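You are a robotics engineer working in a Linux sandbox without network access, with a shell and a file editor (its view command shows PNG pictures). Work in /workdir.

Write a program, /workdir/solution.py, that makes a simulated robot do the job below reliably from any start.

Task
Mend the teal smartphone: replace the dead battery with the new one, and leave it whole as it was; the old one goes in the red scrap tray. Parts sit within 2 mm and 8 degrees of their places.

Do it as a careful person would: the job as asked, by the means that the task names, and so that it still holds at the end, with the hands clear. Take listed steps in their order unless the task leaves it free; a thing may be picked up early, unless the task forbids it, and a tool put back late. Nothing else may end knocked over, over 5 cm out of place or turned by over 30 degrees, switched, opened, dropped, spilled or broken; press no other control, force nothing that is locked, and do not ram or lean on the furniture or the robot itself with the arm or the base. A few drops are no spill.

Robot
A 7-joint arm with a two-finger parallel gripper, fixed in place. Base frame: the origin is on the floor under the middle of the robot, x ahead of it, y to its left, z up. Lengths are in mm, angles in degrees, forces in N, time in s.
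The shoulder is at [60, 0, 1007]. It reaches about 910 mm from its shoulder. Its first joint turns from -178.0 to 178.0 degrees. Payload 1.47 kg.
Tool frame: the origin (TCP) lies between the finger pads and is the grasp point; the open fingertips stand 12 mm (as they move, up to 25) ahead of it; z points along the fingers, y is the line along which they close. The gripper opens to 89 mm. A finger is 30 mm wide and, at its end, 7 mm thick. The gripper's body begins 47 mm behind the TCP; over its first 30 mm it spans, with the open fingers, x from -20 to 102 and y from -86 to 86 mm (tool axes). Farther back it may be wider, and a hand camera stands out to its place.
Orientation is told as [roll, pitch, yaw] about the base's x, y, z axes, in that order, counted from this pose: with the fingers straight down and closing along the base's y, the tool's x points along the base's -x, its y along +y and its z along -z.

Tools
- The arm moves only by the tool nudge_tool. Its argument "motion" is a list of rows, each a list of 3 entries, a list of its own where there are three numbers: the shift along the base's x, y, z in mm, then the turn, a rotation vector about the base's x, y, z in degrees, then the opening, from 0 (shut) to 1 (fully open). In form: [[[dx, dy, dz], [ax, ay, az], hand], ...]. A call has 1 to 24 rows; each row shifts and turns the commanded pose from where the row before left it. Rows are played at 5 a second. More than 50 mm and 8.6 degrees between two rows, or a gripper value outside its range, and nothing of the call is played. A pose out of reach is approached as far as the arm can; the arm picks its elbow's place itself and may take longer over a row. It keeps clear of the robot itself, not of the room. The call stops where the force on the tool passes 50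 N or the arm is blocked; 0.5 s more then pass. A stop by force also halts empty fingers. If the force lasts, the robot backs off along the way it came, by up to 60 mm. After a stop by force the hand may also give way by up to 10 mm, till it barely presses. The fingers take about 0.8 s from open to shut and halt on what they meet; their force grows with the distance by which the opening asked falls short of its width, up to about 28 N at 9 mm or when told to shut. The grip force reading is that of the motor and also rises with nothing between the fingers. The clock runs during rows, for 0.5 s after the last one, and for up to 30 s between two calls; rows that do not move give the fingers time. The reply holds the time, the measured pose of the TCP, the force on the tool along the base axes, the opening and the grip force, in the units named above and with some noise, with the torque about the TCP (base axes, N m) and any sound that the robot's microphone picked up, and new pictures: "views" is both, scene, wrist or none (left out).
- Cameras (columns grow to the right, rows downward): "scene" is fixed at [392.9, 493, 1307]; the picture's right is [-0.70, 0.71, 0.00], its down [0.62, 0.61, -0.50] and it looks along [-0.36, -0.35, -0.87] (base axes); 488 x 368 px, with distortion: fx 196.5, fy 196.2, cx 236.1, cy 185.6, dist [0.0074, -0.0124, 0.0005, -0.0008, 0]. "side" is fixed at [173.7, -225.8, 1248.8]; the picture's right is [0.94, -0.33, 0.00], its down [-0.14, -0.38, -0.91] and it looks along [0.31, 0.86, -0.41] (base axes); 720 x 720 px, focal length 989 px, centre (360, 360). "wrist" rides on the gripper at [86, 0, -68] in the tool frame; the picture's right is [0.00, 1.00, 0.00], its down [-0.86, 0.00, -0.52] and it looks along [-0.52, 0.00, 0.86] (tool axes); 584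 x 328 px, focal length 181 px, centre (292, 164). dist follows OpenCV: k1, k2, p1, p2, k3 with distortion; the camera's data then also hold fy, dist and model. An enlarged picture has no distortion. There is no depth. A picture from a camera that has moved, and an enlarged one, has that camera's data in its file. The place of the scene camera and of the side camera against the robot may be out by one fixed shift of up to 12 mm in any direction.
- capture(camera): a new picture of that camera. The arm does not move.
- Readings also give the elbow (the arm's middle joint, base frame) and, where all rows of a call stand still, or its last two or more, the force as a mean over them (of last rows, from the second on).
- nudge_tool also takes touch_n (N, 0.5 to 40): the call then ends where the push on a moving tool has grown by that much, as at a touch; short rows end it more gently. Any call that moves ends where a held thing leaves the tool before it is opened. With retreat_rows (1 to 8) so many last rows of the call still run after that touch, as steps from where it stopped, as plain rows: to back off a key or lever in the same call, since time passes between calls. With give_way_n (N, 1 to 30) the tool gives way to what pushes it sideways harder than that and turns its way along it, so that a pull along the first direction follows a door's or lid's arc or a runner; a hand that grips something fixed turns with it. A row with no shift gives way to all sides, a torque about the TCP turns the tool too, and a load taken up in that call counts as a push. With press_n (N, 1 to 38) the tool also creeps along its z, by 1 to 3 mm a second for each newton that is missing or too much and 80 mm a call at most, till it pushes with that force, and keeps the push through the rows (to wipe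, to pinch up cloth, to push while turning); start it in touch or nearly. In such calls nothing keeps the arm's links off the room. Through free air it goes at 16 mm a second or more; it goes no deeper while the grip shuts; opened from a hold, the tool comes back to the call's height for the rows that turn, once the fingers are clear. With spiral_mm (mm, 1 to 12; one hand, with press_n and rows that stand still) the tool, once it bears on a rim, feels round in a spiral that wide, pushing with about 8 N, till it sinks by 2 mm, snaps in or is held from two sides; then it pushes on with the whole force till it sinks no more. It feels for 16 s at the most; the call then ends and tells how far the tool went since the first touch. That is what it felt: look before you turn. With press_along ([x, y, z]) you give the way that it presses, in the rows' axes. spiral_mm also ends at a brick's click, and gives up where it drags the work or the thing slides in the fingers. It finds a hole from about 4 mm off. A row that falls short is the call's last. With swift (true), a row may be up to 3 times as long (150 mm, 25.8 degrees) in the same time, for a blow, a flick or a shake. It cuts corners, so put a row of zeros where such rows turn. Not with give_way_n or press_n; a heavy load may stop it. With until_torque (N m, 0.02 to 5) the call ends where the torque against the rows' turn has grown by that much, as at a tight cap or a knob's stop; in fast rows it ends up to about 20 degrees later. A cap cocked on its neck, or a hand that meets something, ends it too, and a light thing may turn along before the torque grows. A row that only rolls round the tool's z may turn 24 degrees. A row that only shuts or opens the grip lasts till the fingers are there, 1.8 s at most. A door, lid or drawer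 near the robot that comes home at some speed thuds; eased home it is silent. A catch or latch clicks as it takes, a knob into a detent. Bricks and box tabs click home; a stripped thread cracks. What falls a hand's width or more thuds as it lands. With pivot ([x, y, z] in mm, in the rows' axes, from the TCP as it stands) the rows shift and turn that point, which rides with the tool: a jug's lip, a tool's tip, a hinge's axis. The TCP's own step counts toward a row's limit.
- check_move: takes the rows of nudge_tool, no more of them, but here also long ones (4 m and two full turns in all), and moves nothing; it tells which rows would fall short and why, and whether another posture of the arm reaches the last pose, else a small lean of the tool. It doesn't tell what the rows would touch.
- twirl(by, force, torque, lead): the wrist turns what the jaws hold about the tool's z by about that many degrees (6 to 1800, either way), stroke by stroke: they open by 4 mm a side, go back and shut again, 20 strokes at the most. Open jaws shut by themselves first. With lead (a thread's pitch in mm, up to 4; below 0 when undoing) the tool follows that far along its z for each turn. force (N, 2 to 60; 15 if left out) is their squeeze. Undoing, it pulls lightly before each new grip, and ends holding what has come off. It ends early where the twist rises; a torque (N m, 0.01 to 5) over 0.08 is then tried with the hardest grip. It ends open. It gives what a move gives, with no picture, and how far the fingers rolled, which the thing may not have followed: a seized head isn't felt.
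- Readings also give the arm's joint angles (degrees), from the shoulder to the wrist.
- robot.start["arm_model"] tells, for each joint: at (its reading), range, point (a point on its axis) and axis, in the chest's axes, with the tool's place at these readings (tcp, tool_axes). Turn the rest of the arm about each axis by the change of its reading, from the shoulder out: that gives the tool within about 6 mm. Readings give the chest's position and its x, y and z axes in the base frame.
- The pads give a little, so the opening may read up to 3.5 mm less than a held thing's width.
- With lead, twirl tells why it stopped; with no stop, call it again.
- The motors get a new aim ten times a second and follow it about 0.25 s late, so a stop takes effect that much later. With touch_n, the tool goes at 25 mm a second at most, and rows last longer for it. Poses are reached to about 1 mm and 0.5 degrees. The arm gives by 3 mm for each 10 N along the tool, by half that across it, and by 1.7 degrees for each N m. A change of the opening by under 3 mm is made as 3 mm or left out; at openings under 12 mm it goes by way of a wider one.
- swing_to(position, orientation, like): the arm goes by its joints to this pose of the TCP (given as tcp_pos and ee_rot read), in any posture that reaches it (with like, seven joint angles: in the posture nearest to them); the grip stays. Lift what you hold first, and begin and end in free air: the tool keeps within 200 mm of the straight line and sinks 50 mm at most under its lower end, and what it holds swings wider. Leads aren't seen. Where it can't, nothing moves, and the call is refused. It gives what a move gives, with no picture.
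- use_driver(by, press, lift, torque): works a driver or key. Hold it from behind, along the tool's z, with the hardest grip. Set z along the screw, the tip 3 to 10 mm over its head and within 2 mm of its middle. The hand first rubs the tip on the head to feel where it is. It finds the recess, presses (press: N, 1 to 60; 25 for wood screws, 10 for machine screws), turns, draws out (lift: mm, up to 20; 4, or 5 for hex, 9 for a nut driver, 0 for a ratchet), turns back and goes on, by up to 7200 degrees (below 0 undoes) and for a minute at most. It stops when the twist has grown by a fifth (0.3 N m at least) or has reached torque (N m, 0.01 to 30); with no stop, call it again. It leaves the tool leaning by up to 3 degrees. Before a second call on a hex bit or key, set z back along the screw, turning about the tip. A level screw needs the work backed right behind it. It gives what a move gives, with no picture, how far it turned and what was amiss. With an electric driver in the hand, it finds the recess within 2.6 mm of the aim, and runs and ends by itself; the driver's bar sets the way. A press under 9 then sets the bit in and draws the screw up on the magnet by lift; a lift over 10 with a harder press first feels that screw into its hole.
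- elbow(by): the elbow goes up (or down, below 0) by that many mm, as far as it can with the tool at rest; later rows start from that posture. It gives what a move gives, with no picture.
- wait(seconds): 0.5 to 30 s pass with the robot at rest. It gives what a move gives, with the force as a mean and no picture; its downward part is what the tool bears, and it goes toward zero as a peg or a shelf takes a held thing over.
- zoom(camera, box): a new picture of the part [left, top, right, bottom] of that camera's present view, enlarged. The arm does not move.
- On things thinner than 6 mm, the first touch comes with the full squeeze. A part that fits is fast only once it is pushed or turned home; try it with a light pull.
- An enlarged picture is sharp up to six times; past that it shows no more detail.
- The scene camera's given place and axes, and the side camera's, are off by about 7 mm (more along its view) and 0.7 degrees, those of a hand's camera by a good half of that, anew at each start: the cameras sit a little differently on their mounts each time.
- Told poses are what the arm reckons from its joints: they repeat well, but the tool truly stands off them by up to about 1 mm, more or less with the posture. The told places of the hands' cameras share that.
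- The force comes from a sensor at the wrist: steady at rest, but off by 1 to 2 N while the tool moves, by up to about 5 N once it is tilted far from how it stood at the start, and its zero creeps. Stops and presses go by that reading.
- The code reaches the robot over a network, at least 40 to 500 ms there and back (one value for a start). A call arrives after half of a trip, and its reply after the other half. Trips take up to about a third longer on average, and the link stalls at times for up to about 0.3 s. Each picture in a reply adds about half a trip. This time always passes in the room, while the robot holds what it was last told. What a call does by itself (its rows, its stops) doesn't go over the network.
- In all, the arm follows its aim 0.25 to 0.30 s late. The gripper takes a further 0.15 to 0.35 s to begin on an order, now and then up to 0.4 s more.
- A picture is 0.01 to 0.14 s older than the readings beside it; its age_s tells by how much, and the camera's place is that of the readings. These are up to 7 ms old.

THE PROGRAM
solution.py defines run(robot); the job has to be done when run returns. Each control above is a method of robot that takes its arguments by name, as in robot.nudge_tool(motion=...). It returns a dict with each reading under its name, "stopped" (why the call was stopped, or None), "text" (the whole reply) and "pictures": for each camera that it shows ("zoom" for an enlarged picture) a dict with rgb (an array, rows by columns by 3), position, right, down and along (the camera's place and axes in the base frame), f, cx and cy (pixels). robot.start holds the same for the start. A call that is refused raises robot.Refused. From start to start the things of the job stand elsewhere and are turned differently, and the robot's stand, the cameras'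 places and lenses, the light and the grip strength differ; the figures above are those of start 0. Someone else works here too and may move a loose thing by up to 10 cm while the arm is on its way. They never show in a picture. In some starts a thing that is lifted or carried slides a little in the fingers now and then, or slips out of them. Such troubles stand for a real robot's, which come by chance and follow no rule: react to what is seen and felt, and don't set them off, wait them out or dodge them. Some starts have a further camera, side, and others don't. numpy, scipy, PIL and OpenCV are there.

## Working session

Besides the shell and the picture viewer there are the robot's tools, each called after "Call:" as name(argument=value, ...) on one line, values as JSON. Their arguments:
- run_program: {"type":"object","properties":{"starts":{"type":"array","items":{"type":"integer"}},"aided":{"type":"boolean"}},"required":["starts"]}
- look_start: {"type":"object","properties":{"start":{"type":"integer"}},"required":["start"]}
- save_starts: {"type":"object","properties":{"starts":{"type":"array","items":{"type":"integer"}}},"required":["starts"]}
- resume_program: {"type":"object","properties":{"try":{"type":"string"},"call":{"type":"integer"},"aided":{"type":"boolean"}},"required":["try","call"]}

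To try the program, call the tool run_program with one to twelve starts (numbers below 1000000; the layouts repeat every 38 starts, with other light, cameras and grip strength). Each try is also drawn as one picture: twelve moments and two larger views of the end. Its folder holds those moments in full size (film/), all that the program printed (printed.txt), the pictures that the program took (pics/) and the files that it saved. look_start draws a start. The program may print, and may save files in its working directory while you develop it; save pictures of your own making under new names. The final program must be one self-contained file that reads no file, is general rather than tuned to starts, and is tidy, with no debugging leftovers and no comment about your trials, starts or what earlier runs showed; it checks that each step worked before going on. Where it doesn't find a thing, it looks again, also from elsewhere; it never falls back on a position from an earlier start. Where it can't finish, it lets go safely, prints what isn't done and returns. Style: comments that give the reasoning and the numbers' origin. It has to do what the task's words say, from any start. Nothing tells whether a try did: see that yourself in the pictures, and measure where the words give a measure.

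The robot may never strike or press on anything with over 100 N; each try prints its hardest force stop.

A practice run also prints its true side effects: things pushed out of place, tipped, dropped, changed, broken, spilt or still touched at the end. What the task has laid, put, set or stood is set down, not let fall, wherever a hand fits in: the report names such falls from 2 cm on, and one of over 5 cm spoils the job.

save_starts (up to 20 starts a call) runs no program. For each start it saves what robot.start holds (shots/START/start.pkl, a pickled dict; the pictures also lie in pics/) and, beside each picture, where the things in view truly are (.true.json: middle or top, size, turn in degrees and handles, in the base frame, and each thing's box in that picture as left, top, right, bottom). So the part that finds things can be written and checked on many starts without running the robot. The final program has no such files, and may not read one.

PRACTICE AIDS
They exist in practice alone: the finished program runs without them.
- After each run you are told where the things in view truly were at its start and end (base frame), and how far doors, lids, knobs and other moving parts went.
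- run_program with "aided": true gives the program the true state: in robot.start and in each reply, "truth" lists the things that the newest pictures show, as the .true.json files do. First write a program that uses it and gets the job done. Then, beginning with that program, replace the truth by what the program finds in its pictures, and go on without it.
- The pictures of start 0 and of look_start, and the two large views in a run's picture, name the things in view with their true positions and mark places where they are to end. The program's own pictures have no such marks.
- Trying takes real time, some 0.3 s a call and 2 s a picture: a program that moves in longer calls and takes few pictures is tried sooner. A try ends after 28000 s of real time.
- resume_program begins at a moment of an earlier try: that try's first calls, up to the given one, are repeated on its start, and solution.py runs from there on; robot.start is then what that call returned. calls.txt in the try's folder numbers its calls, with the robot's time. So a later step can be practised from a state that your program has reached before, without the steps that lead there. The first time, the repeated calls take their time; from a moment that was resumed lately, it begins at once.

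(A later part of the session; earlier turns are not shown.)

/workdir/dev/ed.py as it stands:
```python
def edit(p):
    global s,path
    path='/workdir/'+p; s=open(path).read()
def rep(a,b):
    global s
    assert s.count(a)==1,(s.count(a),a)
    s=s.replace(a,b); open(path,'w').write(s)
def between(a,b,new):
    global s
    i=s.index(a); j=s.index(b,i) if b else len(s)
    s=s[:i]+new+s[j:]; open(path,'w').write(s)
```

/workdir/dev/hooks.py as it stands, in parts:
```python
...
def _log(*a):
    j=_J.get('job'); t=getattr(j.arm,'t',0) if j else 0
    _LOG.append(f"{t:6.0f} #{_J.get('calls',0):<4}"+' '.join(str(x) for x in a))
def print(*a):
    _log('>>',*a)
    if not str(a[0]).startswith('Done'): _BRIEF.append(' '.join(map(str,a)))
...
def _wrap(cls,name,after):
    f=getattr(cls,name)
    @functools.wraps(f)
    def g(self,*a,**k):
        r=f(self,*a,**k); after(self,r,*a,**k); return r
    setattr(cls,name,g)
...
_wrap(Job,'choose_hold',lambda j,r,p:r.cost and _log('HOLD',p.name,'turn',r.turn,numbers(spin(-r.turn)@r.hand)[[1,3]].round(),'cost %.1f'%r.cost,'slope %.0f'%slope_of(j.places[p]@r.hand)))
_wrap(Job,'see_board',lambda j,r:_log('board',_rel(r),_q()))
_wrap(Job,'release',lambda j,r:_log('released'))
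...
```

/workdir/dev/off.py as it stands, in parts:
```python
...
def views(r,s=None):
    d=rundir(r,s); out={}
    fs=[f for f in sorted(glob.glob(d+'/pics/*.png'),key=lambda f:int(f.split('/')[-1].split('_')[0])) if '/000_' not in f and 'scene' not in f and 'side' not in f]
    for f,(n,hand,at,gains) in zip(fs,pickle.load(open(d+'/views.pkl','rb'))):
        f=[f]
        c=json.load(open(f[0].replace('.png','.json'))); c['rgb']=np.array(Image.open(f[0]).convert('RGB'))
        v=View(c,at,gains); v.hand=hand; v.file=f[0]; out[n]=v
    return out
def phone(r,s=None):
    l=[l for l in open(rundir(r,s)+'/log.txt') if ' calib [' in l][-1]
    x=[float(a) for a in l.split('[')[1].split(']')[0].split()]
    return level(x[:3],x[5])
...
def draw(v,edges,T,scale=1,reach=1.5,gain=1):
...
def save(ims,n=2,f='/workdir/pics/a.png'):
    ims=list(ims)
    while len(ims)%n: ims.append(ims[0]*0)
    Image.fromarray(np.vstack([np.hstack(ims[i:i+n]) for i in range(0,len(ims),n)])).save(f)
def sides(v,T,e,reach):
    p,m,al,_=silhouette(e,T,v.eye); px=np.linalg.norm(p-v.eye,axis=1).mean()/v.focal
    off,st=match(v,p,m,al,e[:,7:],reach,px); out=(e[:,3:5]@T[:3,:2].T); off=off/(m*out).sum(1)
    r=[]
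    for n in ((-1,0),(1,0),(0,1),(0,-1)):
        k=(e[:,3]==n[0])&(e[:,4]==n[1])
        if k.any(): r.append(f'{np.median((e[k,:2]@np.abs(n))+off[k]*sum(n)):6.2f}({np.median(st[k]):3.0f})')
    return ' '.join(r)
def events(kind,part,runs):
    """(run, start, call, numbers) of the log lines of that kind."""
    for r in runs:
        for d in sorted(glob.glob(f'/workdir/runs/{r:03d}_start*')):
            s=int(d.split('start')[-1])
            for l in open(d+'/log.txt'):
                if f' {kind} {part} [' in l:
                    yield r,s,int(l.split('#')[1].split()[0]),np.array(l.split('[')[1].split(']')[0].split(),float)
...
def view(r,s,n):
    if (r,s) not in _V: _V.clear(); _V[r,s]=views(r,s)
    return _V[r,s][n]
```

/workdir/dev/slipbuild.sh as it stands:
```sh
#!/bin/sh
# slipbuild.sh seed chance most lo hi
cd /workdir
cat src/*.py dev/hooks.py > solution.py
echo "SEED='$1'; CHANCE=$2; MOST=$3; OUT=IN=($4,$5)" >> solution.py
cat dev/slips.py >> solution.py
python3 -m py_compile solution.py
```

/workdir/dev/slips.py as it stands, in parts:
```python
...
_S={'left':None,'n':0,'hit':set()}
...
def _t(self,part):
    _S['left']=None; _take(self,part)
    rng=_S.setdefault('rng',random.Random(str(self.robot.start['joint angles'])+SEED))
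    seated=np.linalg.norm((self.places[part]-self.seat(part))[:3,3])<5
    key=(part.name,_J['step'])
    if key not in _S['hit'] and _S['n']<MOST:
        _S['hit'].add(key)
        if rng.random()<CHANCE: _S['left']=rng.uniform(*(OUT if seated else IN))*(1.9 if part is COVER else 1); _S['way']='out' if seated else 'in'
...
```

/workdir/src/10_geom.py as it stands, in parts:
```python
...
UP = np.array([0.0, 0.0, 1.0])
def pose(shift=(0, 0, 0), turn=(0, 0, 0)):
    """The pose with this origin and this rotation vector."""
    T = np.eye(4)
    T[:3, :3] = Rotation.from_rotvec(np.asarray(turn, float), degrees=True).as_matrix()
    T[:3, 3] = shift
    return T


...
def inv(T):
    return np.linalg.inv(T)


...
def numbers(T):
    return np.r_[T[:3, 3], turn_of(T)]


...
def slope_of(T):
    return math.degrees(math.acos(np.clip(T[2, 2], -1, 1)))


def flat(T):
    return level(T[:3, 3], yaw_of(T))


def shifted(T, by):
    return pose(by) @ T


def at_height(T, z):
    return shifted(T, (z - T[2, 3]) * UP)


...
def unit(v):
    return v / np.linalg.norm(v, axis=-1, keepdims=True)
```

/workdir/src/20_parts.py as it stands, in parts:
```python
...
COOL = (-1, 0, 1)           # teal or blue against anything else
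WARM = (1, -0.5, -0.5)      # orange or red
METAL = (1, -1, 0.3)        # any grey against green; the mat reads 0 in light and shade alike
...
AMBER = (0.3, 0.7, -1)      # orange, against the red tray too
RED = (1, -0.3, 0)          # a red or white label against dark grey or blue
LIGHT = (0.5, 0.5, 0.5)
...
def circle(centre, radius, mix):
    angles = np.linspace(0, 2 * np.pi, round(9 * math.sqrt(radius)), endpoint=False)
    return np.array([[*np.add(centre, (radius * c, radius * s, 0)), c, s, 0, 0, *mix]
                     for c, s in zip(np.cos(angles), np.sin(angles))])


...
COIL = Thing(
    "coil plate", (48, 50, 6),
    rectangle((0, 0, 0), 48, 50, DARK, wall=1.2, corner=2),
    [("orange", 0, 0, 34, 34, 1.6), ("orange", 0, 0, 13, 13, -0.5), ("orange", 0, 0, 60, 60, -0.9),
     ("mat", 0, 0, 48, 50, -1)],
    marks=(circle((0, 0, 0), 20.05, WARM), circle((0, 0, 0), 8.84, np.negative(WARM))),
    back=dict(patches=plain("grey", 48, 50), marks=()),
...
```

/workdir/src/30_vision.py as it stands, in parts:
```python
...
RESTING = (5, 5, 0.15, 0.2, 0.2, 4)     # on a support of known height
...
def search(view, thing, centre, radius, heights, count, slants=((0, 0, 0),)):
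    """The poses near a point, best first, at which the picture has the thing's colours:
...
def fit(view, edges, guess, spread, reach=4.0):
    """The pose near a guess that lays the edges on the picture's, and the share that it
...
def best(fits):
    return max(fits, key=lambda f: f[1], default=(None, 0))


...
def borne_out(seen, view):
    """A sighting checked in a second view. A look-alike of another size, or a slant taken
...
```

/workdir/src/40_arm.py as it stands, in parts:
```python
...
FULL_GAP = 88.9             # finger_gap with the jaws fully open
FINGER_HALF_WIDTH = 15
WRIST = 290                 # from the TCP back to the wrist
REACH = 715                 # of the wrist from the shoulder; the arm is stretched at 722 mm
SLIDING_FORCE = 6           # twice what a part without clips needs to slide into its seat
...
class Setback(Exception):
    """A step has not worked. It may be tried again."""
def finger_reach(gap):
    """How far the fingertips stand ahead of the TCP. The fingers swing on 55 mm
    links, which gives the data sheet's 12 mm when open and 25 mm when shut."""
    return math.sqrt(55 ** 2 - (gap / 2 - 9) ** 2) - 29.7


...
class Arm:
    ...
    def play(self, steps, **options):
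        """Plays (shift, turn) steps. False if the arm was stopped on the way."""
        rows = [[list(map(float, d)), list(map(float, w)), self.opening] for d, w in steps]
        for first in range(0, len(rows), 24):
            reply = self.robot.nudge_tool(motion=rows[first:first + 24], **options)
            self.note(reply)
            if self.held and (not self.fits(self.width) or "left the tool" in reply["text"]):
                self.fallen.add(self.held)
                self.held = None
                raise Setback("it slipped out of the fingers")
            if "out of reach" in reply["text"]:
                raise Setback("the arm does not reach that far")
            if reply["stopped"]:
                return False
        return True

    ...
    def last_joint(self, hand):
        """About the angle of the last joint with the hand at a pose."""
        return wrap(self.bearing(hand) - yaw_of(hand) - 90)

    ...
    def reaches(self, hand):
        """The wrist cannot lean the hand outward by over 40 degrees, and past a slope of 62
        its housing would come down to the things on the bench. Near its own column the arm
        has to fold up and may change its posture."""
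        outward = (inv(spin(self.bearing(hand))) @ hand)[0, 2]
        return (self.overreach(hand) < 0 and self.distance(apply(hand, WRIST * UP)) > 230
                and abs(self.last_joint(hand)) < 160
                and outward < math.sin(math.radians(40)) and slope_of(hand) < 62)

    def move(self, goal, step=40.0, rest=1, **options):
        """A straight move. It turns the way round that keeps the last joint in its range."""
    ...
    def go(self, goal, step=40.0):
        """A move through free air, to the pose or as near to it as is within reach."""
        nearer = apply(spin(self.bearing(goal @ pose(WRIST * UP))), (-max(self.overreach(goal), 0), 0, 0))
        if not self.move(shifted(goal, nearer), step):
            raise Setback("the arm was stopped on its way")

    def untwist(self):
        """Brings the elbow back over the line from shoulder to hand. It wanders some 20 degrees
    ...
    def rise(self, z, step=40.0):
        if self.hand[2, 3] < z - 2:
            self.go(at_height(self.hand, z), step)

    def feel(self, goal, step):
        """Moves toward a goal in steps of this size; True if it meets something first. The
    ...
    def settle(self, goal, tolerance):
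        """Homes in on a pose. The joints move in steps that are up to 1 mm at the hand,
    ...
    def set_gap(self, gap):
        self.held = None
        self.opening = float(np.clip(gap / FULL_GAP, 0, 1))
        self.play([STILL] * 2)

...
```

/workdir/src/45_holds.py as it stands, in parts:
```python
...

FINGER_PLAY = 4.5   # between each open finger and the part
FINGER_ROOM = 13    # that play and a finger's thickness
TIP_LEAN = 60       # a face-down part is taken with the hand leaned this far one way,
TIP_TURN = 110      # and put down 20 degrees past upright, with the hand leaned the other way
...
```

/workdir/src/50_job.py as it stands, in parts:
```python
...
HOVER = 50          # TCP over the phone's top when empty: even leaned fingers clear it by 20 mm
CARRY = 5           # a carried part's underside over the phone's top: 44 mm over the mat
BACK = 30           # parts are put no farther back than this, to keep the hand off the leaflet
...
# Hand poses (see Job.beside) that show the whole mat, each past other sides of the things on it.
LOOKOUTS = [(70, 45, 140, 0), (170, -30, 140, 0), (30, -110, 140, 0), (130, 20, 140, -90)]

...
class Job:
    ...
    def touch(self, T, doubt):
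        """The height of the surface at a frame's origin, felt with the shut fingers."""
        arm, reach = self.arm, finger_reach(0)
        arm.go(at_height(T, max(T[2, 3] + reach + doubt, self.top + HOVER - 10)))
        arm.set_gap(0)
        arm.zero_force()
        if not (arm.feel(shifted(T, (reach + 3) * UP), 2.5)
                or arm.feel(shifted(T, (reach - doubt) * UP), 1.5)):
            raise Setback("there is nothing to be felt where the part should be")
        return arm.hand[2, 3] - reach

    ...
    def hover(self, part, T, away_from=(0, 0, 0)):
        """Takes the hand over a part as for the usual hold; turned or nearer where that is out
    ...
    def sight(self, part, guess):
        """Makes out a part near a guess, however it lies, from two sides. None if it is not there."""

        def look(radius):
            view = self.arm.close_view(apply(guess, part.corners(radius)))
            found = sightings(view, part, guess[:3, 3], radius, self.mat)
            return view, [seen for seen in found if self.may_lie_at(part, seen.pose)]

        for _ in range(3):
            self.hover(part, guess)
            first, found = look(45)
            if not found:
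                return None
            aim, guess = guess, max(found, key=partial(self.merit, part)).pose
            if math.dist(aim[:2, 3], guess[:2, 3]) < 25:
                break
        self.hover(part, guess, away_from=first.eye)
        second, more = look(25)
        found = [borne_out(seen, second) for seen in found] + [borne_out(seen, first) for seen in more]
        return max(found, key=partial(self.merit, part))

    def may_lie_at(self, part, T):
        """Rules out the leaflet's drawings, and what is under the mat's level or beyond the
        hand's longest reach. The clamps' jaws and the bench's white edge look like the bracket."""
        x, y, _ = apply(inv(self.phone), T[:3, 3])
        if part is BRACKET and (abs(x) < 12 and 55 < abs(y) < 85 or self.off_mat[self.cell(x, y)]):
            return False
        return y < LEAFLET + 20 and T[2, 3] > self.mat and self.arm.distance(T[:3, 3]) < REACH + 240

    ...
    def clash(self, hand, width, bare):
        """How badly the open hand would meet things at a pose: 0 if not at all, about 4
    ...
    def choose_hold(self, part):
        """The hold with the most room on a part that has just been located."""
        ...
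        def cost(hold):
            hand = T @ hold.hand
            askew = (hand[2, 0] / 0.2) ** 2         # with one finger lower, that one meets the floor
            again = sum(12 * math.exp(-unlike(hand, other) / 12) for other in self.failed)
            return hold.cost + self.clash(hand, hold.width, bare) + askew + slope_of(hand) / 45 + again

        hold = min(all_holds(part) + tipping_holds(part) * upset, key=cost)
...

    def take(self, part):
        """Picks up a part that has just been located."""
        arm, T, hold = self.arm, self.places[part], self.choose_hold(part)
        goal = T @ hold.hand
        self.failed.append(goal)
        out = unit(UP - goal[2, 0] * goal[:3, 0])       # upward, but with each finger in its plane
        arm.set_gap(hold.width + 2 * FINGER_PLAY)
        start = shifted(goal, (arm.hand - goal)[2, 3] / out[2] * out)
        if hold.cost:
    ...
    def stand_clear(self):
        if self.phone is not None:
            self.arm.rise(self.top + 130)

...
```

```bash
cd /workdir && cat > /tmp/a.py <<'E'
exec(open('/workdir/dev/off.py').read())
V=views(36,46); ph=phone(36,46); ims=[]
for k,n in ((96,(0,-12.5,-1.9,0,0,0)),(113,(0,-12.5,-1.9,0,0,0)),(148,(-68.7,-45.2,-29.5,3.8,-10.1,39.8)),(287,(-69.3,-45.4,-30.1,3.7,-10.1,40.1))):
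    T,q=fit(V[k],COIL.edges,ph@pose(n[:3],n[3:]),RESTING,1.5); print(k,q,V[k].focal)
    ims.append(draw(V[k],COIL.edges,T,1,1.0,1.3)[0])
save(ims,2)
E
python3 /tmp/a.py
```

```text
96 0.4715447154471545 689.7
113 0.45528455284552843 689.7
148 0.8130081300813008 392.6
287 0.2764227642276423 697.9
```

View /workdir/pics/a.png

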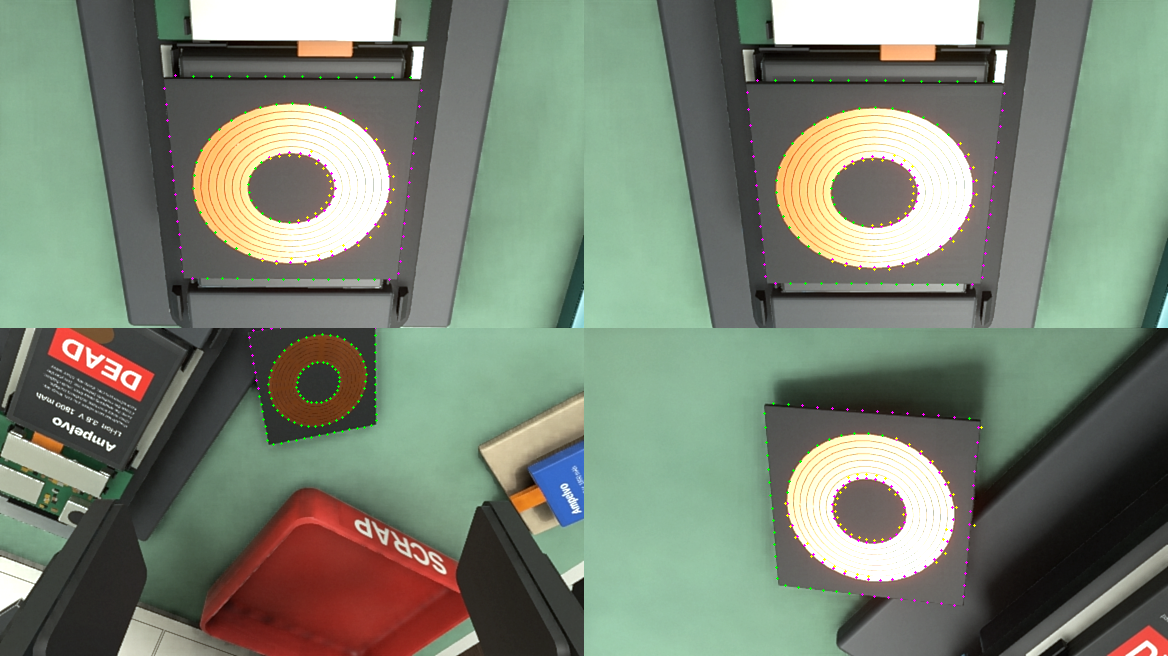

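```bash
cd /workdir && cat > /tmp/a.py <<'E'
exec(open('/workdir/dev/off.py').read())
mixes={'WARM':WARM,'a':(1,-.3,-.3),'RED':RED,'b':(1,-.4,-.3)}
res={k:[] for k in mixes}; key=[]
for r,s,n,x in events('measure','coil plate',range(31,37)):
    try: v=view(r,s,n)
    except Exception as e: continue
    g=phone(r,s)@pose(x[:3],x[3:]); key.append((r,s,n))
    for k,m in mixes.items():
        e=np.vstack([COIL.outline,circle((0,0,0),20.05,m),circle((0,0,0),8.84,np.negative(m))])
        T,q=best(fit(v,e,g@pose((.8,-.8,0),(0,0,1)),RESTING,reach) for reach in (1.5,4)); res[k].append([q,*numbers(inv(g)@T)[[0,1,5]]])
R={k:np.array(a) for k,a in res.items()}; ok=np.max([a[:,0] for a in R.values()],0)>.55
print(ok.sum(),len(ok))
for k,a in R.items(): print(k,np.percentile(a[ok,0],[0,5,25,50,75]),a[ok,1:].mean(0),a[ok,1:].std(0),'bad',a[~ok,0].max())
for i in np.where(ok&(R['a'][:,0]<.68))[0]: print(key[i],[R[k][i,0].round(2) for k in R])
E
python3 /tmp/a.py
```

```text
152 157
WARM [0.28 0.54 0.68 0.8  0.91] [-0.   -0.01  0.01] [0.03 0.04 0.05] bad 0.5284552845528455
a [0.58 0.73 0.75 0.85 0.93] [-0.01 -0.04  0.01] [0.05 0.05 0.07] bad 0.5040650406504065
RED [0.58 0.73 0.75 0.85 0.93] [-0.01 -0.04  0.01] [0.06 0.06 0.07] bad 0.5040650406504065
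b [0.58 0.72 0.75 0.85 0.93] [-0.01 -0.03  0.01] [0.05 0.05 0.07] bad 0.5040650406504065
(33, 17, 104) [np.float64(0.64), np.float64(0.61), np.float64(0.6), np.float64(0.62)]
(34, 18, 98) [np.float64(0.66), np.float64(0.66), np.float64(0.66), np.float64(0.66)]
(34, 2, 548) [np.float64(0.55), np.float64(0.58), np.float64(0.58), np.float64(0.58)]
(34, 2, 564) [np.float64(0.55), np.float64(0.58), np.float64(0.58), np.float64(0.58)]
(34, 2, 570) [np.float64(0.59), np.float64(0.6), np.float64(0.6), np.float64(0.6)]
```

```bash
cd /workdir && cat > /tmp/e.py <<'E'
exec(open('/workdir/dev/ed.py').read())
edit('src/20_parts.py')
rep("circle((0, 0, 0), 20.05, WARM), circle((0, 0, 0), 8.84, np.negative(WARM))","circle((0, 0, 0), 20.05, RED), circle((0, 0, 0), 8.84, np.negative(RED))")
rep("# a red or white label against dark grey or blue","# red, white or copper (even burnt out by glare) against dark grey or blue")
rep("WARM = (1, -0.5, -0.5)      # orange or red","WARM = (1, -0.5, -0.5)      # red against anything else")
E
python3 /tmp/e.py; cat > /tmp/b.py <<'E'
import glob,re
n=0;runs=0;hit=0
for d in sorted(glob.glob('/workdir/runs/0[23]*_start*')):
    try: L=open(d+'/log.txt').read().split('\n')
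    except: continue
    if int(d.split('/')[-1][:3])<24: continue
    runs+=1; h=0
    for i,l in enumerate(L):
        if 'slipped out' in l and not any('DROP' in x for x in L[max(0,i-4):i]):
            nxt=[x for x in L[i+1:i+40] if re.search(r' (sight|measure|locate|found) ',x)]
            pre=[x for x in L[max(0,i-30):i] if re.search(r'picked|grip |push|spot for',x)]
            t=re.search(r'T\[.*',nxt[0]) if nxt else None
            print(d.split('/')[-1],l.split('(')[1].split(')')[0][:34],'| after',pre[-1].split('#')[1][4:16] if pre else '', int(l.split()[0])-int(pre[-1].split()[0]) if pre else '','s |',t.group(0) if t else (nxt[0][12:80] if nxt else '')); n+=1; h=1
    hit+=h
print(n,hit,runs)
E
python3 /tmp/b.py
```

```text
024_start1 take out the coil plate | after picked coil  3 s | sight coil plate [  59.54 -123.5   -33.07    0.19    0.12   -0.65] [
025_start10 refit the coil plate | after picked coil  3 s | sight coil plate [-104.04  -41.18  -33.02   -0.      0.    -15.52] (
026_start3 put the dead battery in the scrap  | after picked dead  3 s | sight dead battery [-72.39  -3.27 -30.35  -1.52 -10.14 -27.14] (0.17
026_start7 fit the new battery | after picked new b 2 s | sight new battery [-171.14  -80.5   -22.54   -0.09   -0.      1.1 ] 
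026_start8 take out the connector bracket | after picked conne 4 s | sight connector bracket None (0.0, 0.13, 13, 0.11)
031_start8 put the dead battery in the scrap  | after picked dead  4 s | T[-66, 12, -32] y2 t12
031_start8 put the dead battery in the scrap  | after spot for dea 4 s | T[-83, -49, -32] y-31 t7
031_start8 refit the coil plate | after picked coil  1 s | T[105, 5, -36] y0 t0
032_start1 take out the coil plate | after spot for coi 1 s | T[57, -27, -32] y-9 t10
033_start1 take out the connector bracket | after spot for con 5 s | T[-68, -20, -37] y-90 t180
033_start17 fit the new battery | after spot for new 1 s | T[-57, -39, -31] y177 t165
033_start17 refit the connector bracket | after picked conne 2 s | T[-38, 28, -29] y-92 t0
034_start1 put the dead battery in the scrap  | after picked dead  3 s | T[-10, 2, -3] y-8 t3
034_start1 put the dead battery in the scrap  | after picked dead  4 s | T[-61, 37, -9] y-61 t12
034_start17 take out the coil plate | after spot for coi 4 s | T[-135, -37, -36] y3 t0
034_start3 fit the new battery | after spot for new 2 s | T[-49, -44, -27] y2 t1
035_start49 take out the coil plate | after spot for coi 1 s | T[60, -3, -32] y35 t10
035_start49 take out the coil plate | after spot for coi 6 s | T[-204, -125, -36] y-83 t0
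036_start46 fit the new battery | after picked new b 3 s | T[75, 27, -37] y7 t0
036_start51 put the dead battery in the scrap  | after picked dead  2 s | T[-61, 5, -31] y3 t14
036_start52 take out the coil plate | after spot for coi 2 s | T[-3, -13, -3] y-3 t6
036_start52 take out the coil plate | after spot for coi 5 s | T[62, -137, -37] y16 t0
036_start52 fit the new battery | after picked new b 2 s | T[-56, -58, -31] y21 t13
036_start54 put the dead battery in the scrap  | after picked dead  4 s | T[-98, 29, -19] y-73 t21
24 17 70
```

```bash
cd /workdir && sed -n 2,12p runs/036_start53/joints.txt | cut -c1-130; awk '$1>=270 && $1<=293' runs/036_start53/joints.txt | cut -c1-130
```

```text
4 nudge_tool [326.8, 421.6, 988.2] [-0.1, 0.0, 0.1] [37.3, 5.1, 21.1, 107.7, -2.1, 67.6, -120.9] [108.1, 60.9, 1293.9]
5 nudge_tool [275.0, 488.7, 913.4] [-0.2, -0.1, -45.3] [47.0, 16.2, 21.2, 106.7, -6.8, 58.5, -63.7] [134.2, 106.8, 1275.0]
6 swing_to [275.4, 488.5, 913.7] [-0.1, 0.0, -45.3] [64.2, 15.1, 2.2, 106.9, -0.7, 58.2, -68.0] [113.9, 114.9, 1276.2]
8 nudge_tool [387.3, 473.6, 837.7] [-0.1, -0.1, -45.3] [55.2, 28.3, 0.2, 100.7, -0.2, 51.1, -79.2] [165.9, 152.0, 1240.1]
10 nudge_tool [356.1, 506.1, 837.7] [-0.2, 0.0, -90.3] [66.0, 30.4, -7.6, 97.6, 5.1, 52.3, -33.3] [145.0, 174.0, 1232.9]
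12 nudge_tool [355.9, 506.1, 837.7] [0.2, -0.2, -0.4] [52.2, 30.3, 8.9, 98.1, -5.8, 51.8, -116.2] [171.8, 157.0, 1234.0]
14 nudge_tool [337.3, 488.1, 837.6] [-0.1, 0.3, -45.5] [57.9, 25.8, 2.7, 104.7, -1.1, 49.5, -73.5] [151.1, 149.0, 1247.9]
16 nudge_tool [356.4, 506.3, 838.0] [0.0, -0.2, -45.3] [59.2, 30.2, 0.5, 97.6, -0.6, 52.2, -74.6] [158.0, 166.0, 1234.1]
18 nudge_tool [355.7, 505.4, 822.6] [0.0, -0.2, -45.3] [59.1, 31.4, 0.7, 98.6, -0.7, 50.1, -74.5] [161.0, 169.9, 1230.0]
19 nudge_tool [356.0, 505.1, 822.5] [0.0, 0.1, -45.3] [58.9, 31.3, 0.8, 98.7, -0.5, 50.0, -74.8] [160.9, 168.9, 1230.0]
20 nudge_tool [356.0, 505.1, 822.5] [0.0, 0.1, -45.3] [58.9, 31.3, 0.8, 98.7, -0.5, 50.0, -74.8] [160.9, 168.9, 1230.0]
270 nudge_tool [355.4, 465.8, 829.0] [-0.1, 30.0, -135.2] [95.6, 21.0, -32.6, 133.8, 26.3, 0.2, -3.5] [74.1, 149.1, 1265.1]
271 nudge_tool [355.3, 465.8, 829.1] [-0.1, -0.1, -135.1] [90.5, 30.4, -37.1, 106.8, 23.3, 50.7, -2.9] [89.9, 185.0, 1239.0]
272 nudge_tool [355.4, 466.0, 829.2] [-0.1, -0.1, -135.1] [90.5, 30.4, -37.1, 106.8, 23.3, 50.6, -2.9] [89.9, 185.0, 1239.0]
273 nudge_tool [271.1, 492.3, 919.9] [0.3, 0.3, -44.8] [86.9, 15.7, -22.2, 106.5, 7.0, 58.7, -73.3] [87.0, 124.8, 1276.1]
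274 swing_to [270.8, 492.4, 919.4] [0.3, 0.1, -44.9] [65.0, 14.7, 2.0, 106.5, -0.6, 58.5, -67.9] [111.0, 113.9, 1276.9]
276 nudge_tool [254.1, 367.4, 919.7] [0.1, 0.1, -44.9] [61.1, -7.0, 1.0, 132.9, 0.3, 54.0, -73.2] [67.1, 15.1, 1303.9]
278 nudge_tool [409.8, 411.4, 919.2] [0.0, 0.1, -44.9] [52.8, 15.7, -3.5, 105.1, 1.3, 59.2, -86.4] [141.1, 101.1, 1275.1]
280 nudge_tool [355.6, 465.8, 829.9] [-0.2, 30.1, -135.1] [91.1, 19.7, -29.9, 134.7, 13.9, -0.6, 6.4] [83.1, 142.0, 1267.1]
282 nudge_tool [354.9, 466.0, 829.8] [0.0, -0.2, -135.0] [81.0, 27.4, -26.0, 107.1, 15.5, 49.2, 2.2] [109.8, 171.0, 1244.9]
283 nudge_tool [340.1, 448.1, 829.9] [0.0, 30.1, -60.7] [50.3, 18.0, 0.0, 122.3, 48.5, 38.7, -107.6] [150.0, 108.1, 1269.0]
285 nudge_tool [340.1, 449.3, 829.7] [-0.3, 0.1, -60.6] [68.4, 21.6, -11.2, 113.1, 6.0, 46.0, -65.6] [127.2, 140.9, 1260.0]
286 nudge_tool [339.4, 447.7, 829.7] [0.2, 30.1, -60.5] [47.9, 17.9, 2.7, 122.7, 47.7, 37.9, -107.2] [152.0, 104.9, 1269.8]
289 nudge_tool [339.3, 447.8, 829.6] [0.2, 30.0, -60.5] [47.9, 17.9, 2.7, 122.7, 47.7, 37.9, -107.2] [152.0, 104.9, 1269.8]
290 nudge_tool [336.8, 443.5, 829.7] [-0.1, 10.8, 130.1] [114.4, 40.1, -60.6, 109.6, 29.5, 55.7, 91.0] [16.0, 209.0, 1214.9]
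291 nudge_tool [335.2, 440.7, 829.6] [-0.1, 0.5, 35.1] [115.9, 41.8, -66.6, 112.2, 45.9, 58.7, 172.4] [11.1, 211.1, 1210.9]
292 nudge_tool [335.1, 440.9, 830.0] [-0.1, 0.5, 35.2] [116.0, 41.8, -66.7, 112.2, 45.8, 58.7, 172.3] [10.9, 210.9, 1212.0]
293 nudge_tool [292.0, 474.3, 889.3] [0.2, 0.2, -138.5] [99.2, 19.4, -38.5, 110.2, 14.3, 55.1, 12.6] [71.0, 140.0, 1270.1]
```

```bash
cd /workdir && cat > /tmp/e.py <<'E'
exec(open('/workdir/dev/ed.py').read())
edit('src/40_arm.py')
rep('''                self.held = None
                raise Setback("it slipped out of the fingers")
''','''                self.set_gap(self.width + 2 * FINGER_PLAY)      # it may still hang by a corner
                raise Setback("it slipped out of the fingers")
''')
rep('''FINGER_HALF_WIDTH = 15
''','''FINGER_HALF_WIDTH = 15
FINGER_PLAY = 4.5           # between each open finger and the part: over twice what a pose is off
''')
rep("abs(self.last_joint(hand)) < 160","abs(self.last_joint(hand)) < 150")
edit('src/45_holds.py')
rep('''FINGER_PLAY = 4.5   # between each open finger and the part
FINGER_ROOM = 13    # that play and a finger's thickness
''','''FINGER_ROOM = 13    # beside a part: a finger's play and its thickness
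''')
edit('src/50_job.py')
between('''        for _ in range(3):
            self.hover(part, guess)
            first''','''    def may_lie_at''','''        for _ in range(3):          # until it is near the middle of the picture
            self.hover(part, guess)
            first, found = look(45)
            aim, guess = guess, max(found, key=merit).pose if found else guess
            if math.dist(aim[:2, 3], guess[:2, 3]) < 25:
                break
        self.hover(part, guess, away_from=first.eye)
        second, more = look(25 if found else 45)        # glare may have hidden it from one side
        found = [borne_out(seen, second) for seen in found] + [borne_out(seen, first) for seen in more]
        return max(found, key=merit, default=None)

''')
rep('''from two sides. None if it is not there."""
''','''from two sides. None if it is not there."""
        merit = partial(self.merit, part)
''')
rep('''            return hold.cost + self.clash(hand, hold.width, bare) + askew + slope_of(hand) / 45 + again
''','''            way = slope_of(hand) / 45 + abs(self.arm.last_joint(hand) - self.arm.joints[6]) / 200
            return hold.cost + self.clash(hand, hold.width, bare) + askew + again + way
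''')
between('''    def take(self, part):''','''        arm.set_gap(0)
        width = hold.width''','''    def straddle(self, part, hold, goal):
        """Brings the open fingers down on either side of a part."""
        arm, gap = self.arm, hold.width + 2 * FINGER_PLAY
        out = unit(UP - goal[2, 0] * goal[:3, 0])       # upward, but with each finger in its plane
        start = shifted(goal, (arm.hand - goal)[2, 3] / out[2] * out)
        arm.set_gap(gap)
        if hold.cost:                   # a large turn is made high up, with the hand upright
            arm.go(flat(arm.hand))
            arm.go(at_height(flat(start), self.top + HIGH))
            arm.untwist()
            arm.go(flat(start))
        arm.go(start)
        above = shifted(goal, (part.depth + 3) * out)
        if arm.feel(above, 5):
            raise Setback("something is in the fingers' way")
        arm.settle(above, (0.45, 0.45, 1))
        if hold.cost:
            # The height of a fallen part is less sure, so the fingers feel for the floor. They
            # come back by what they lengthen as they close.
            longer = finger_reach(hold.width) - finger_reach(gap)
            arm.feel(shifted(goal, -(longer + 3) * out), 1.5)
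            arm.move(shifted(arm.hand, (longer + 0.6) * out))
        elif not arm.feel(goal, 2) or arm.hand[2, 3] < goal[2, 3] + 1:
            arm.settle(goal, (1, 1, 0.4))
        if arm.hand[2, 3] > goal[2, 3] + part.depth - 1.5:
            raise Setback("the fingers do not get down beside it")

    def take(self, part):
        """Picks up a part that has just been located."""
        arm, T, hold = self.arm, self.places[part], self.choose_hold(part)
        self.failed.append(T @ hold.hand)
        self.straddle(part, hold, T @ hold.hand)
''')
rep('''CARRY = 5 ''','''HIGH = 140          # from there the camera sees half the mat, and the hand has room to swing
CARRY = 5 ''')
rep("LOOKOUTS = [(70, 45, 140, 0), (170, -30, 140, 0), (30, -110, 140, 0), (130, 20, 140, -90)]","LOOKOUTS = [(70, 45, HIGH, 0), (170, -30, HIGH, 0), (30, -110, HIGH, 0), (130, 20, HIGH, -90)]")
rep("self.arm.rise(self.top + 130)","self.arm.rise(self.top + HIGH)")
edit('dev/hooks.py')
rep("_wrap(Job,'see_board'","_wrap(Job,'straddle',lambda j,r,p,h,g:h.cost and _log('straddle',numbers(inv(g)@j.arm.hand),'F',j.arm.force))\n_wrap(Arm,'set_gap',lambda a,r,g:g==0 and a.gap>1 and _log('  shut',a.gap))\n_wrap(Job,'see_board'")
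E
python3 /tmp/e.py && sh dev/slipbuild.sh e 0.5 4 15 80 && echo ok
```

```text
ok
```

```bash
cd /workdir && python3 - <<'E'
exec(open('/workdir/dev/ed.py').read())
edit('dev/slips.py')
rep("if key not in _S['hit'] and _S['n']<MOST:","if key not in _S['hit'] and _S['n']<MOST and any(w in part.name for w in ONLY.split(',')):")
edit('dev/slipbuild.sh')
rep("OUT=IN=($4,$5)","OUT=IN=($4,$5); ONLY='$6'")
E
sh dev/slipbuild.sh f 1 4 20 62 bracket && echo ok
```

```text
ok
```

Call:
run_program(starts=[53,43,46,47,49,57,55,40], aided=true)

```text
start 53: the program ran to its end; ended at 674 s after 478 calls; force stops 0; side effects: none; picture: runs/037_start53/film.png
truly, at the start (base frame, mm): new battery middle [251.0, 314.0, 754.0], turned 28.0 degrees; smartphone cover middle [354.0, 509.0, 775.0], turned 45.0 degrees; red scrap tray top [202.0, 442.0, 744.0], turned 45.0 degrees; battery rest middle [254.0, 309.0, 746.0], turned 28.0 degrees; scrap tray middle [202.0, 442.0, 752.0], turned 45.0 degrees
truly, at the end (base frame, mm): new battery middle [357.0, 505.0, 773.0], turned 45.0 degrees; smartphone cover middle [354.0, 509.0, 775.0], turned 45.0 degrees; dead battery middle [200.0, 441.0, 746.0], turned -45.0 degrees; red scrap tray top [202.0, 442.0, 744.0], turned 45.0 degrees; scrap tray middle [202.0, 442.0, 752.0], turned 45.0 degrees; smartphone leaflet middle [170.0, 700.0, 873.0], turned 41.0 degrees; battery rest middle [254.0, 309.0, 746.0], turned 28.0 degrees; polishing cloth middle [582.0, 760.0, 758.0], its own corners [[637.0, 748.0, 741.0], [625.0, 827.0, 751.0], [455.0, 755.0, 741.0], [597.0, 699.0, 741.0]], 24% lying open
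[drop connect out 53] cpu 43

start 43: the program ran to its end; ended at 720 s after 467 calls; force stops 0; side effects: none; picture: runs/037_start43/film.png
truly, at the start (base frame, mm): new battery middle [317.0, 319.0, 754.0], turned 59.0 degrees; smartphone cover middle [353.0, 509.0, 775.0], turned 45.0 degrees; red scrap tray top [201.0, 442.0, 744.0], turned 45.0 degrees; battery rest middle [323.0, 316.0, 746.0], turned 59.0 degrees; scrap tray middle [201.0, 442.0, 752.0], turned 45.0 degrees
truly, at the end (base frame, mm): new battery middle [357.0, 505.0, 773.0], turned 45.0 degrees; smartphone cover middle [353.0, 509.0, 775.0], turned 45.0 degrees; dead battery middle [207.0, 448.0, 746.0], turned -45.0 degrees; red scrap tray top [201.0, 442.0, 744.0], turned 45.0 degrees; scrap tray middle [201.0, 442.0, 752.0], turned 45.0 degrees; battery rest middle [323.0, 316.0, 746.0], turned 59.0 degrees; smartphone leaflet middle [198.0, 722.0, 873.0], turned 49.0 degrees; polishing cloth middle [582.0, 760.0, 758.0], its own corners [[637.0, 748.0, 741.0], [625.0, 827.0, 751.0], [454.0, 755.0, 741.0], [596.0, 699.0, 741.0]], 24% lying open
[drop connect out 61] cpu 47

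start 46: the program ran to its end; ended at 710 s after 496 calls; force stops 0; side effects: none; picture: runs/037_start46/film.png
truly, at the start (base frame, mm): new battery middle [233.0, 279.0, 754.0], turned 26.0 degrees; smartphone cover middle [318.0, 474.0, 775.0], turned 45.0 degrees; red scrap tray top [166.0, 407.0, 744.0], turned 45.0 degrees; battery rest middle [236.0, 274.0, 746.0], turned 26.0 degrees
truly, at the end (base frame, mm): new battery middle [322.0, 470.0, 773.0], turned 45.0 degrees; smartphone cover middle [318.0, 474.0, 775.0], turned 45.0 degrees; dead battery middle [172.0, 412.0, 746.0], turned -45.0 degrees; red scrap tray top [166.0, 407.0, 744.0], turned 45.0 degrees; scrap tray middle [166.0, 407.0, 752.0], turned 45.0 degrees; smartphone leaflet middle [160.0, 653.0, 873.0], turned 44.0 degrees; battery rest middle [236.0, 274.0, 746.0], turned 26.0 degrees; polishing cloth middle [546.0, 725.0, 758.0], its own corners [[602.0, 713.0, 741.0], [589.0, 792.0, 751.0], [419.0, 720.0, 741.0], [561.0, 664.0, 741.0]], 24% lying open
[drop connect out 32] | [drop connect in 49] cpu 51

start 47: the program ran to its end; ended at 958 s after 580 calls; force stops 0; side effects: none; picture: runs/037_start47/film.png
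truly, at the start (base frame, mm): new battery middle [288.0, 306.0, 754.0], turned 47.0 degrees; smartphone cover middle [353.0, 509.0, 775.0], turned 45.0 degrees; red scrap tray top [201.0, 442.0, 744.0], turned 45.0 degrees; scrap tray middle [201.0, 442.0, 752.0], turned 45.0 degrees; smartphone leaflet middle [177.0, 683.0, 873.0], turned 46.0 degrees; battery rest middle [293.0, 301.0, 746.0], turned 47.0 degrees
truly, at the end (base frame, mm): new battery middle [357.0, 506.0, 773.0], turned 45.0 degrees; smartphone cover middle [353.0, 509.0, 775.0], turned 45.0 degrees; dead battery middle [199.0, 440.0, 746.0], turned -45.0 degrees; red scrap tray top [201.0, 442.0, 744.0], turned 45.0 degrees; scrap tray middle [201.0, 442.0, 752.0], turned 45.0 degrees; smartphone leaflet middle [177.0, 683.0, 873.0], turned 46.0 degrees; battery rest middle [293.0, 301.0, 746.0], turned 47.0 degrees; polishing cloth middle [582.0, 760.0, 758.0], its own corners [[637.0, 748.0, 741.0], [625.0, 827.0, 751.0], [454.0, 755.0, 741.0], [596.0, 699.0, 741.0]], 24% lying open
[drop connect out 61] | it slipped out of the fingers | the fingers did not close on it cpu 63

start 49: the program ran to its end; ended at 717 s after 482 calls; force stops 0; side effects: none; picture: runs/037_start49/film.png
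truly, at the start (base frame, mm): new battery middle [335.0, 300.0, 754.0], turned 45.0 degrees; smartphone cover middle [353.0, 438.0, 775.0], turned 45.0 degrees; red scrap tray top [201.0, 371.0, 744.0], turned 45.0 degrees; smartphone leaflet middle [152.0, 578.0, 873.0], turned 49.0 degrees; scrap tray middle [201.0, 371.0, 752.0], turned 45.0 degrees; door lever middle [-271.0, 396.0, 1021.0], turned to -0.0 degrees (shut 0.0, open 40.0); battery rest middle [339.0, 295.0, 746.0], turned 45.0 degrees
truly, at the end (base frame, mm): new battery middle [358.0, 435.0, 773.0], turned 45.0 degrees; smartphone cover middle [353.0, 438.0, 775.0], turned 45.0 degrees; dead battery middle [202.0, 372.0, 746.0], turned -45.0 degrees; red scrap tray top [201.0, 371.0, 744.0], turned 45.0 degrees; battery rest middle [339.0, 295.0, 746.0], turned 45.0 degrees; scrap tray middle [201.0, 371.0, 752.0], turned 45.0 degrees; smartphone leaflet middle [152.0, 578.0, 873.0], turned 49.0 degrees; polishing cloth middle [582.0, 689.0, 758.0], its own corners [[637.0, 677.0, 741.0], [625.0, 756.0, 751.0], [454.0, 685.0, 741.0], [596.0, 628.0, 741.0]], 24% lying open
truly, parts that move: door lever turns from 0 (shut) to 40 (open) degrees: -0 at the start, -0 to -0 on the way, -0 at the end
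it slipped out of the fingers | [drop connect in 24] cpu 48

start 57: the program ran to its end; ended at 793 s after 515 calls; force stops 0; side effects: none; picture: runs/037_start57/film.png
truly, at the start (base frame, mm): new battery middle [212.0, 306.0, 754.0], turned 66.0 degrees; smartphone cover middle [283.0, 509.0, 775.0], turned 45.0 degrees; red scrap tray top [131.0, 442.0, 744.0], turned 45.0 degrees; scrap tray middle [131.0, 442.0, 752.0], turned 45.0 degrees; battery rest middle [218.0, 304.0, 746.0], turned 66.0 degrees; smartphone leaflet middle [152.0, 738.0, 873.0], turned 45.0 degrees
truly, at the end (base frame, mm): new battery middle [287.0, 505.0, 773.0], turned 45.0 degrees; smartphone cover middle [283.0, 509.0, 775.0], turned 45.0 degrees; dead battery middle [124.0, 450.0, 746.0], turned -44.0 degrees; red scrap tray top [131.0, 442.0, 744.0], turned 45.0 degrees; scrap tray middle [131.0, 442.0, 752.0], turned 45.0 degrees; smartphone leaflet middle [152.0, 738.0, 873.0], turned 45.0 degrees; battery rest middle [218.0, 304.0, 746.0], turned 66.0 degrees; polishing cloth middle [511.0, 760.0, 758.0], its own corners [[567.0, 748.0, 741.0], [554.0, 827.0, 751.0], [384.0, 755.0, 741.0], [526.0, 699.0, 741.0]], 24% lying open
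the views of the cover disagree | [drop connect out 62] | it slipped out of the fingers | [drop connect in 40] cpu 63

start 55: the program ran to its end; ended at 718 s after 514 calls; force stops 0; side effects: none; picture: runs/037_start55/film.png
truly, at the start (base frame, mm): new battery middle [303.0, 425.0, 754.0], turned 32.0 degrees; smartphone cover middle [283.0, 580.0, 775.0], turned 45.0 degrees; red scrap tray top [131.0, 513.0, 744.0], turned 45.0 degrees; door lever middle [-342.0, 538.0, 1021.0], turned to -0.0 degrees (shut 0.0, open 40.0); door middle [-546.0, 334.0, 999.0], turned to 0.0 degrees (shut 0.0, open 100.0); scrap tray middle [131.0, 513.0, 752.0], turned 45.0 degrees; smartphone leaflet middle [88.0, 710.0, 873.0], turned 45.0 degrees
truly, at the end (base frame, mm): new battery middle [286.0, 576.0, 773.0], turned 45.0 degrees; smartphone cover middle [283.0, 580.0, 775.0], turned 45.0 degrees; dead battery middle [132.0, 513.0, 746.0], turned -45.0 degrees; red scrap tray top [131.0, 513.0, 744.0], turned 45.0 degrees; battery rest middle [306.0, 420.0, 746.0], turned 32.0 degrees; scrap tray middle [131.0, 513.0, 752.0], turned 45.0 degrees; smartphone leaflet middle [88.0, 710.0, 873.0], turned 45.0 degrees; polishing cloth middle [511.0, 831.0, 758.0], its own corners [[567.0, 819.0, 741.0], [554.0, 898.0, 751.0], [384.0, 826.0, 741.0], [526.0, 770.0, 741.0]], 24% lying open
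truly, parts that move: door lever turns from 0 (shut) to 40 (open) degrees: -0 at the start, -0 to -0 on the way, -0 at the end; door turns from 0 (shut) to 100 (open) degrees: 0 at the start, 0 to 0 on the way, 0 at the end
it slipped out of the fingers | [drop connect out 59] | [drop connect in 51] cpu 65

start 40: the program ran to its end; ended at 1651 s after 966 calls; force stops 1, the hardest at 50 N; side effects: none; picture: runs/037_start40/film.png
truly, at the start (base frame, mm): new battery middle [277.0, 384.0, 754.0], turned 78.0 degrees; smartphone cover middle [318.0, 545.0, 775.0], turned 45.0 degrees; red scrap tray top [166.0, 477.0, 744.0], turned 45.0 degrees; door lever middle [-307.0, 502.0, 1021.0], turned to -0.0 degrees (shut 0.0, open 40.0); scrap tray middle [166.0, 477.0, 752.0], turned 45.0 degrees; battery rest middle [284.0, 383.0, 746.0], turned 78.0 degrees
truly, at the end (base frame, mm): new battery middle [322.0, 541.0, 773.0], turned 45.0 degrees; smartphone cover middle [318.0, 545.0, 775.0], turned 45.0 degrees; dead battery middle [167.0, 476.0, 746.0], turned -45.0 degrees; red scrap tray top [166.0, 477.0, 744.0], turned 45.0 degrees; scrap tray middle [166.0, 477.0, 752.0], turned 45.0 degrees; battery rest middle [284.0, 383.0, 746.0], turned 78.0 degrees; smartphone leaflet middle [175.0, 771.0, 873.0], turned 41.0 degrees; polishing cloth middle [546.0, 795.0, 758.0], its own corners [[602.0, 783.0, 741.0], [589.0, 862.0, 751.0], [419.0, 791.0, 741.0], [561.0, 734.0, 741.0]], 24% lying open
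truly, parts that move: door lever turns from 0 (shut) to 40 (open) degrees: -0 at the start, -0 to -0 on the way, -0 at the end
[drop connect out 25] | [drop connect in 27] | the fingers did not close on it | the fingers do not get down beside it | the fingers did not close on it cpu 250
```

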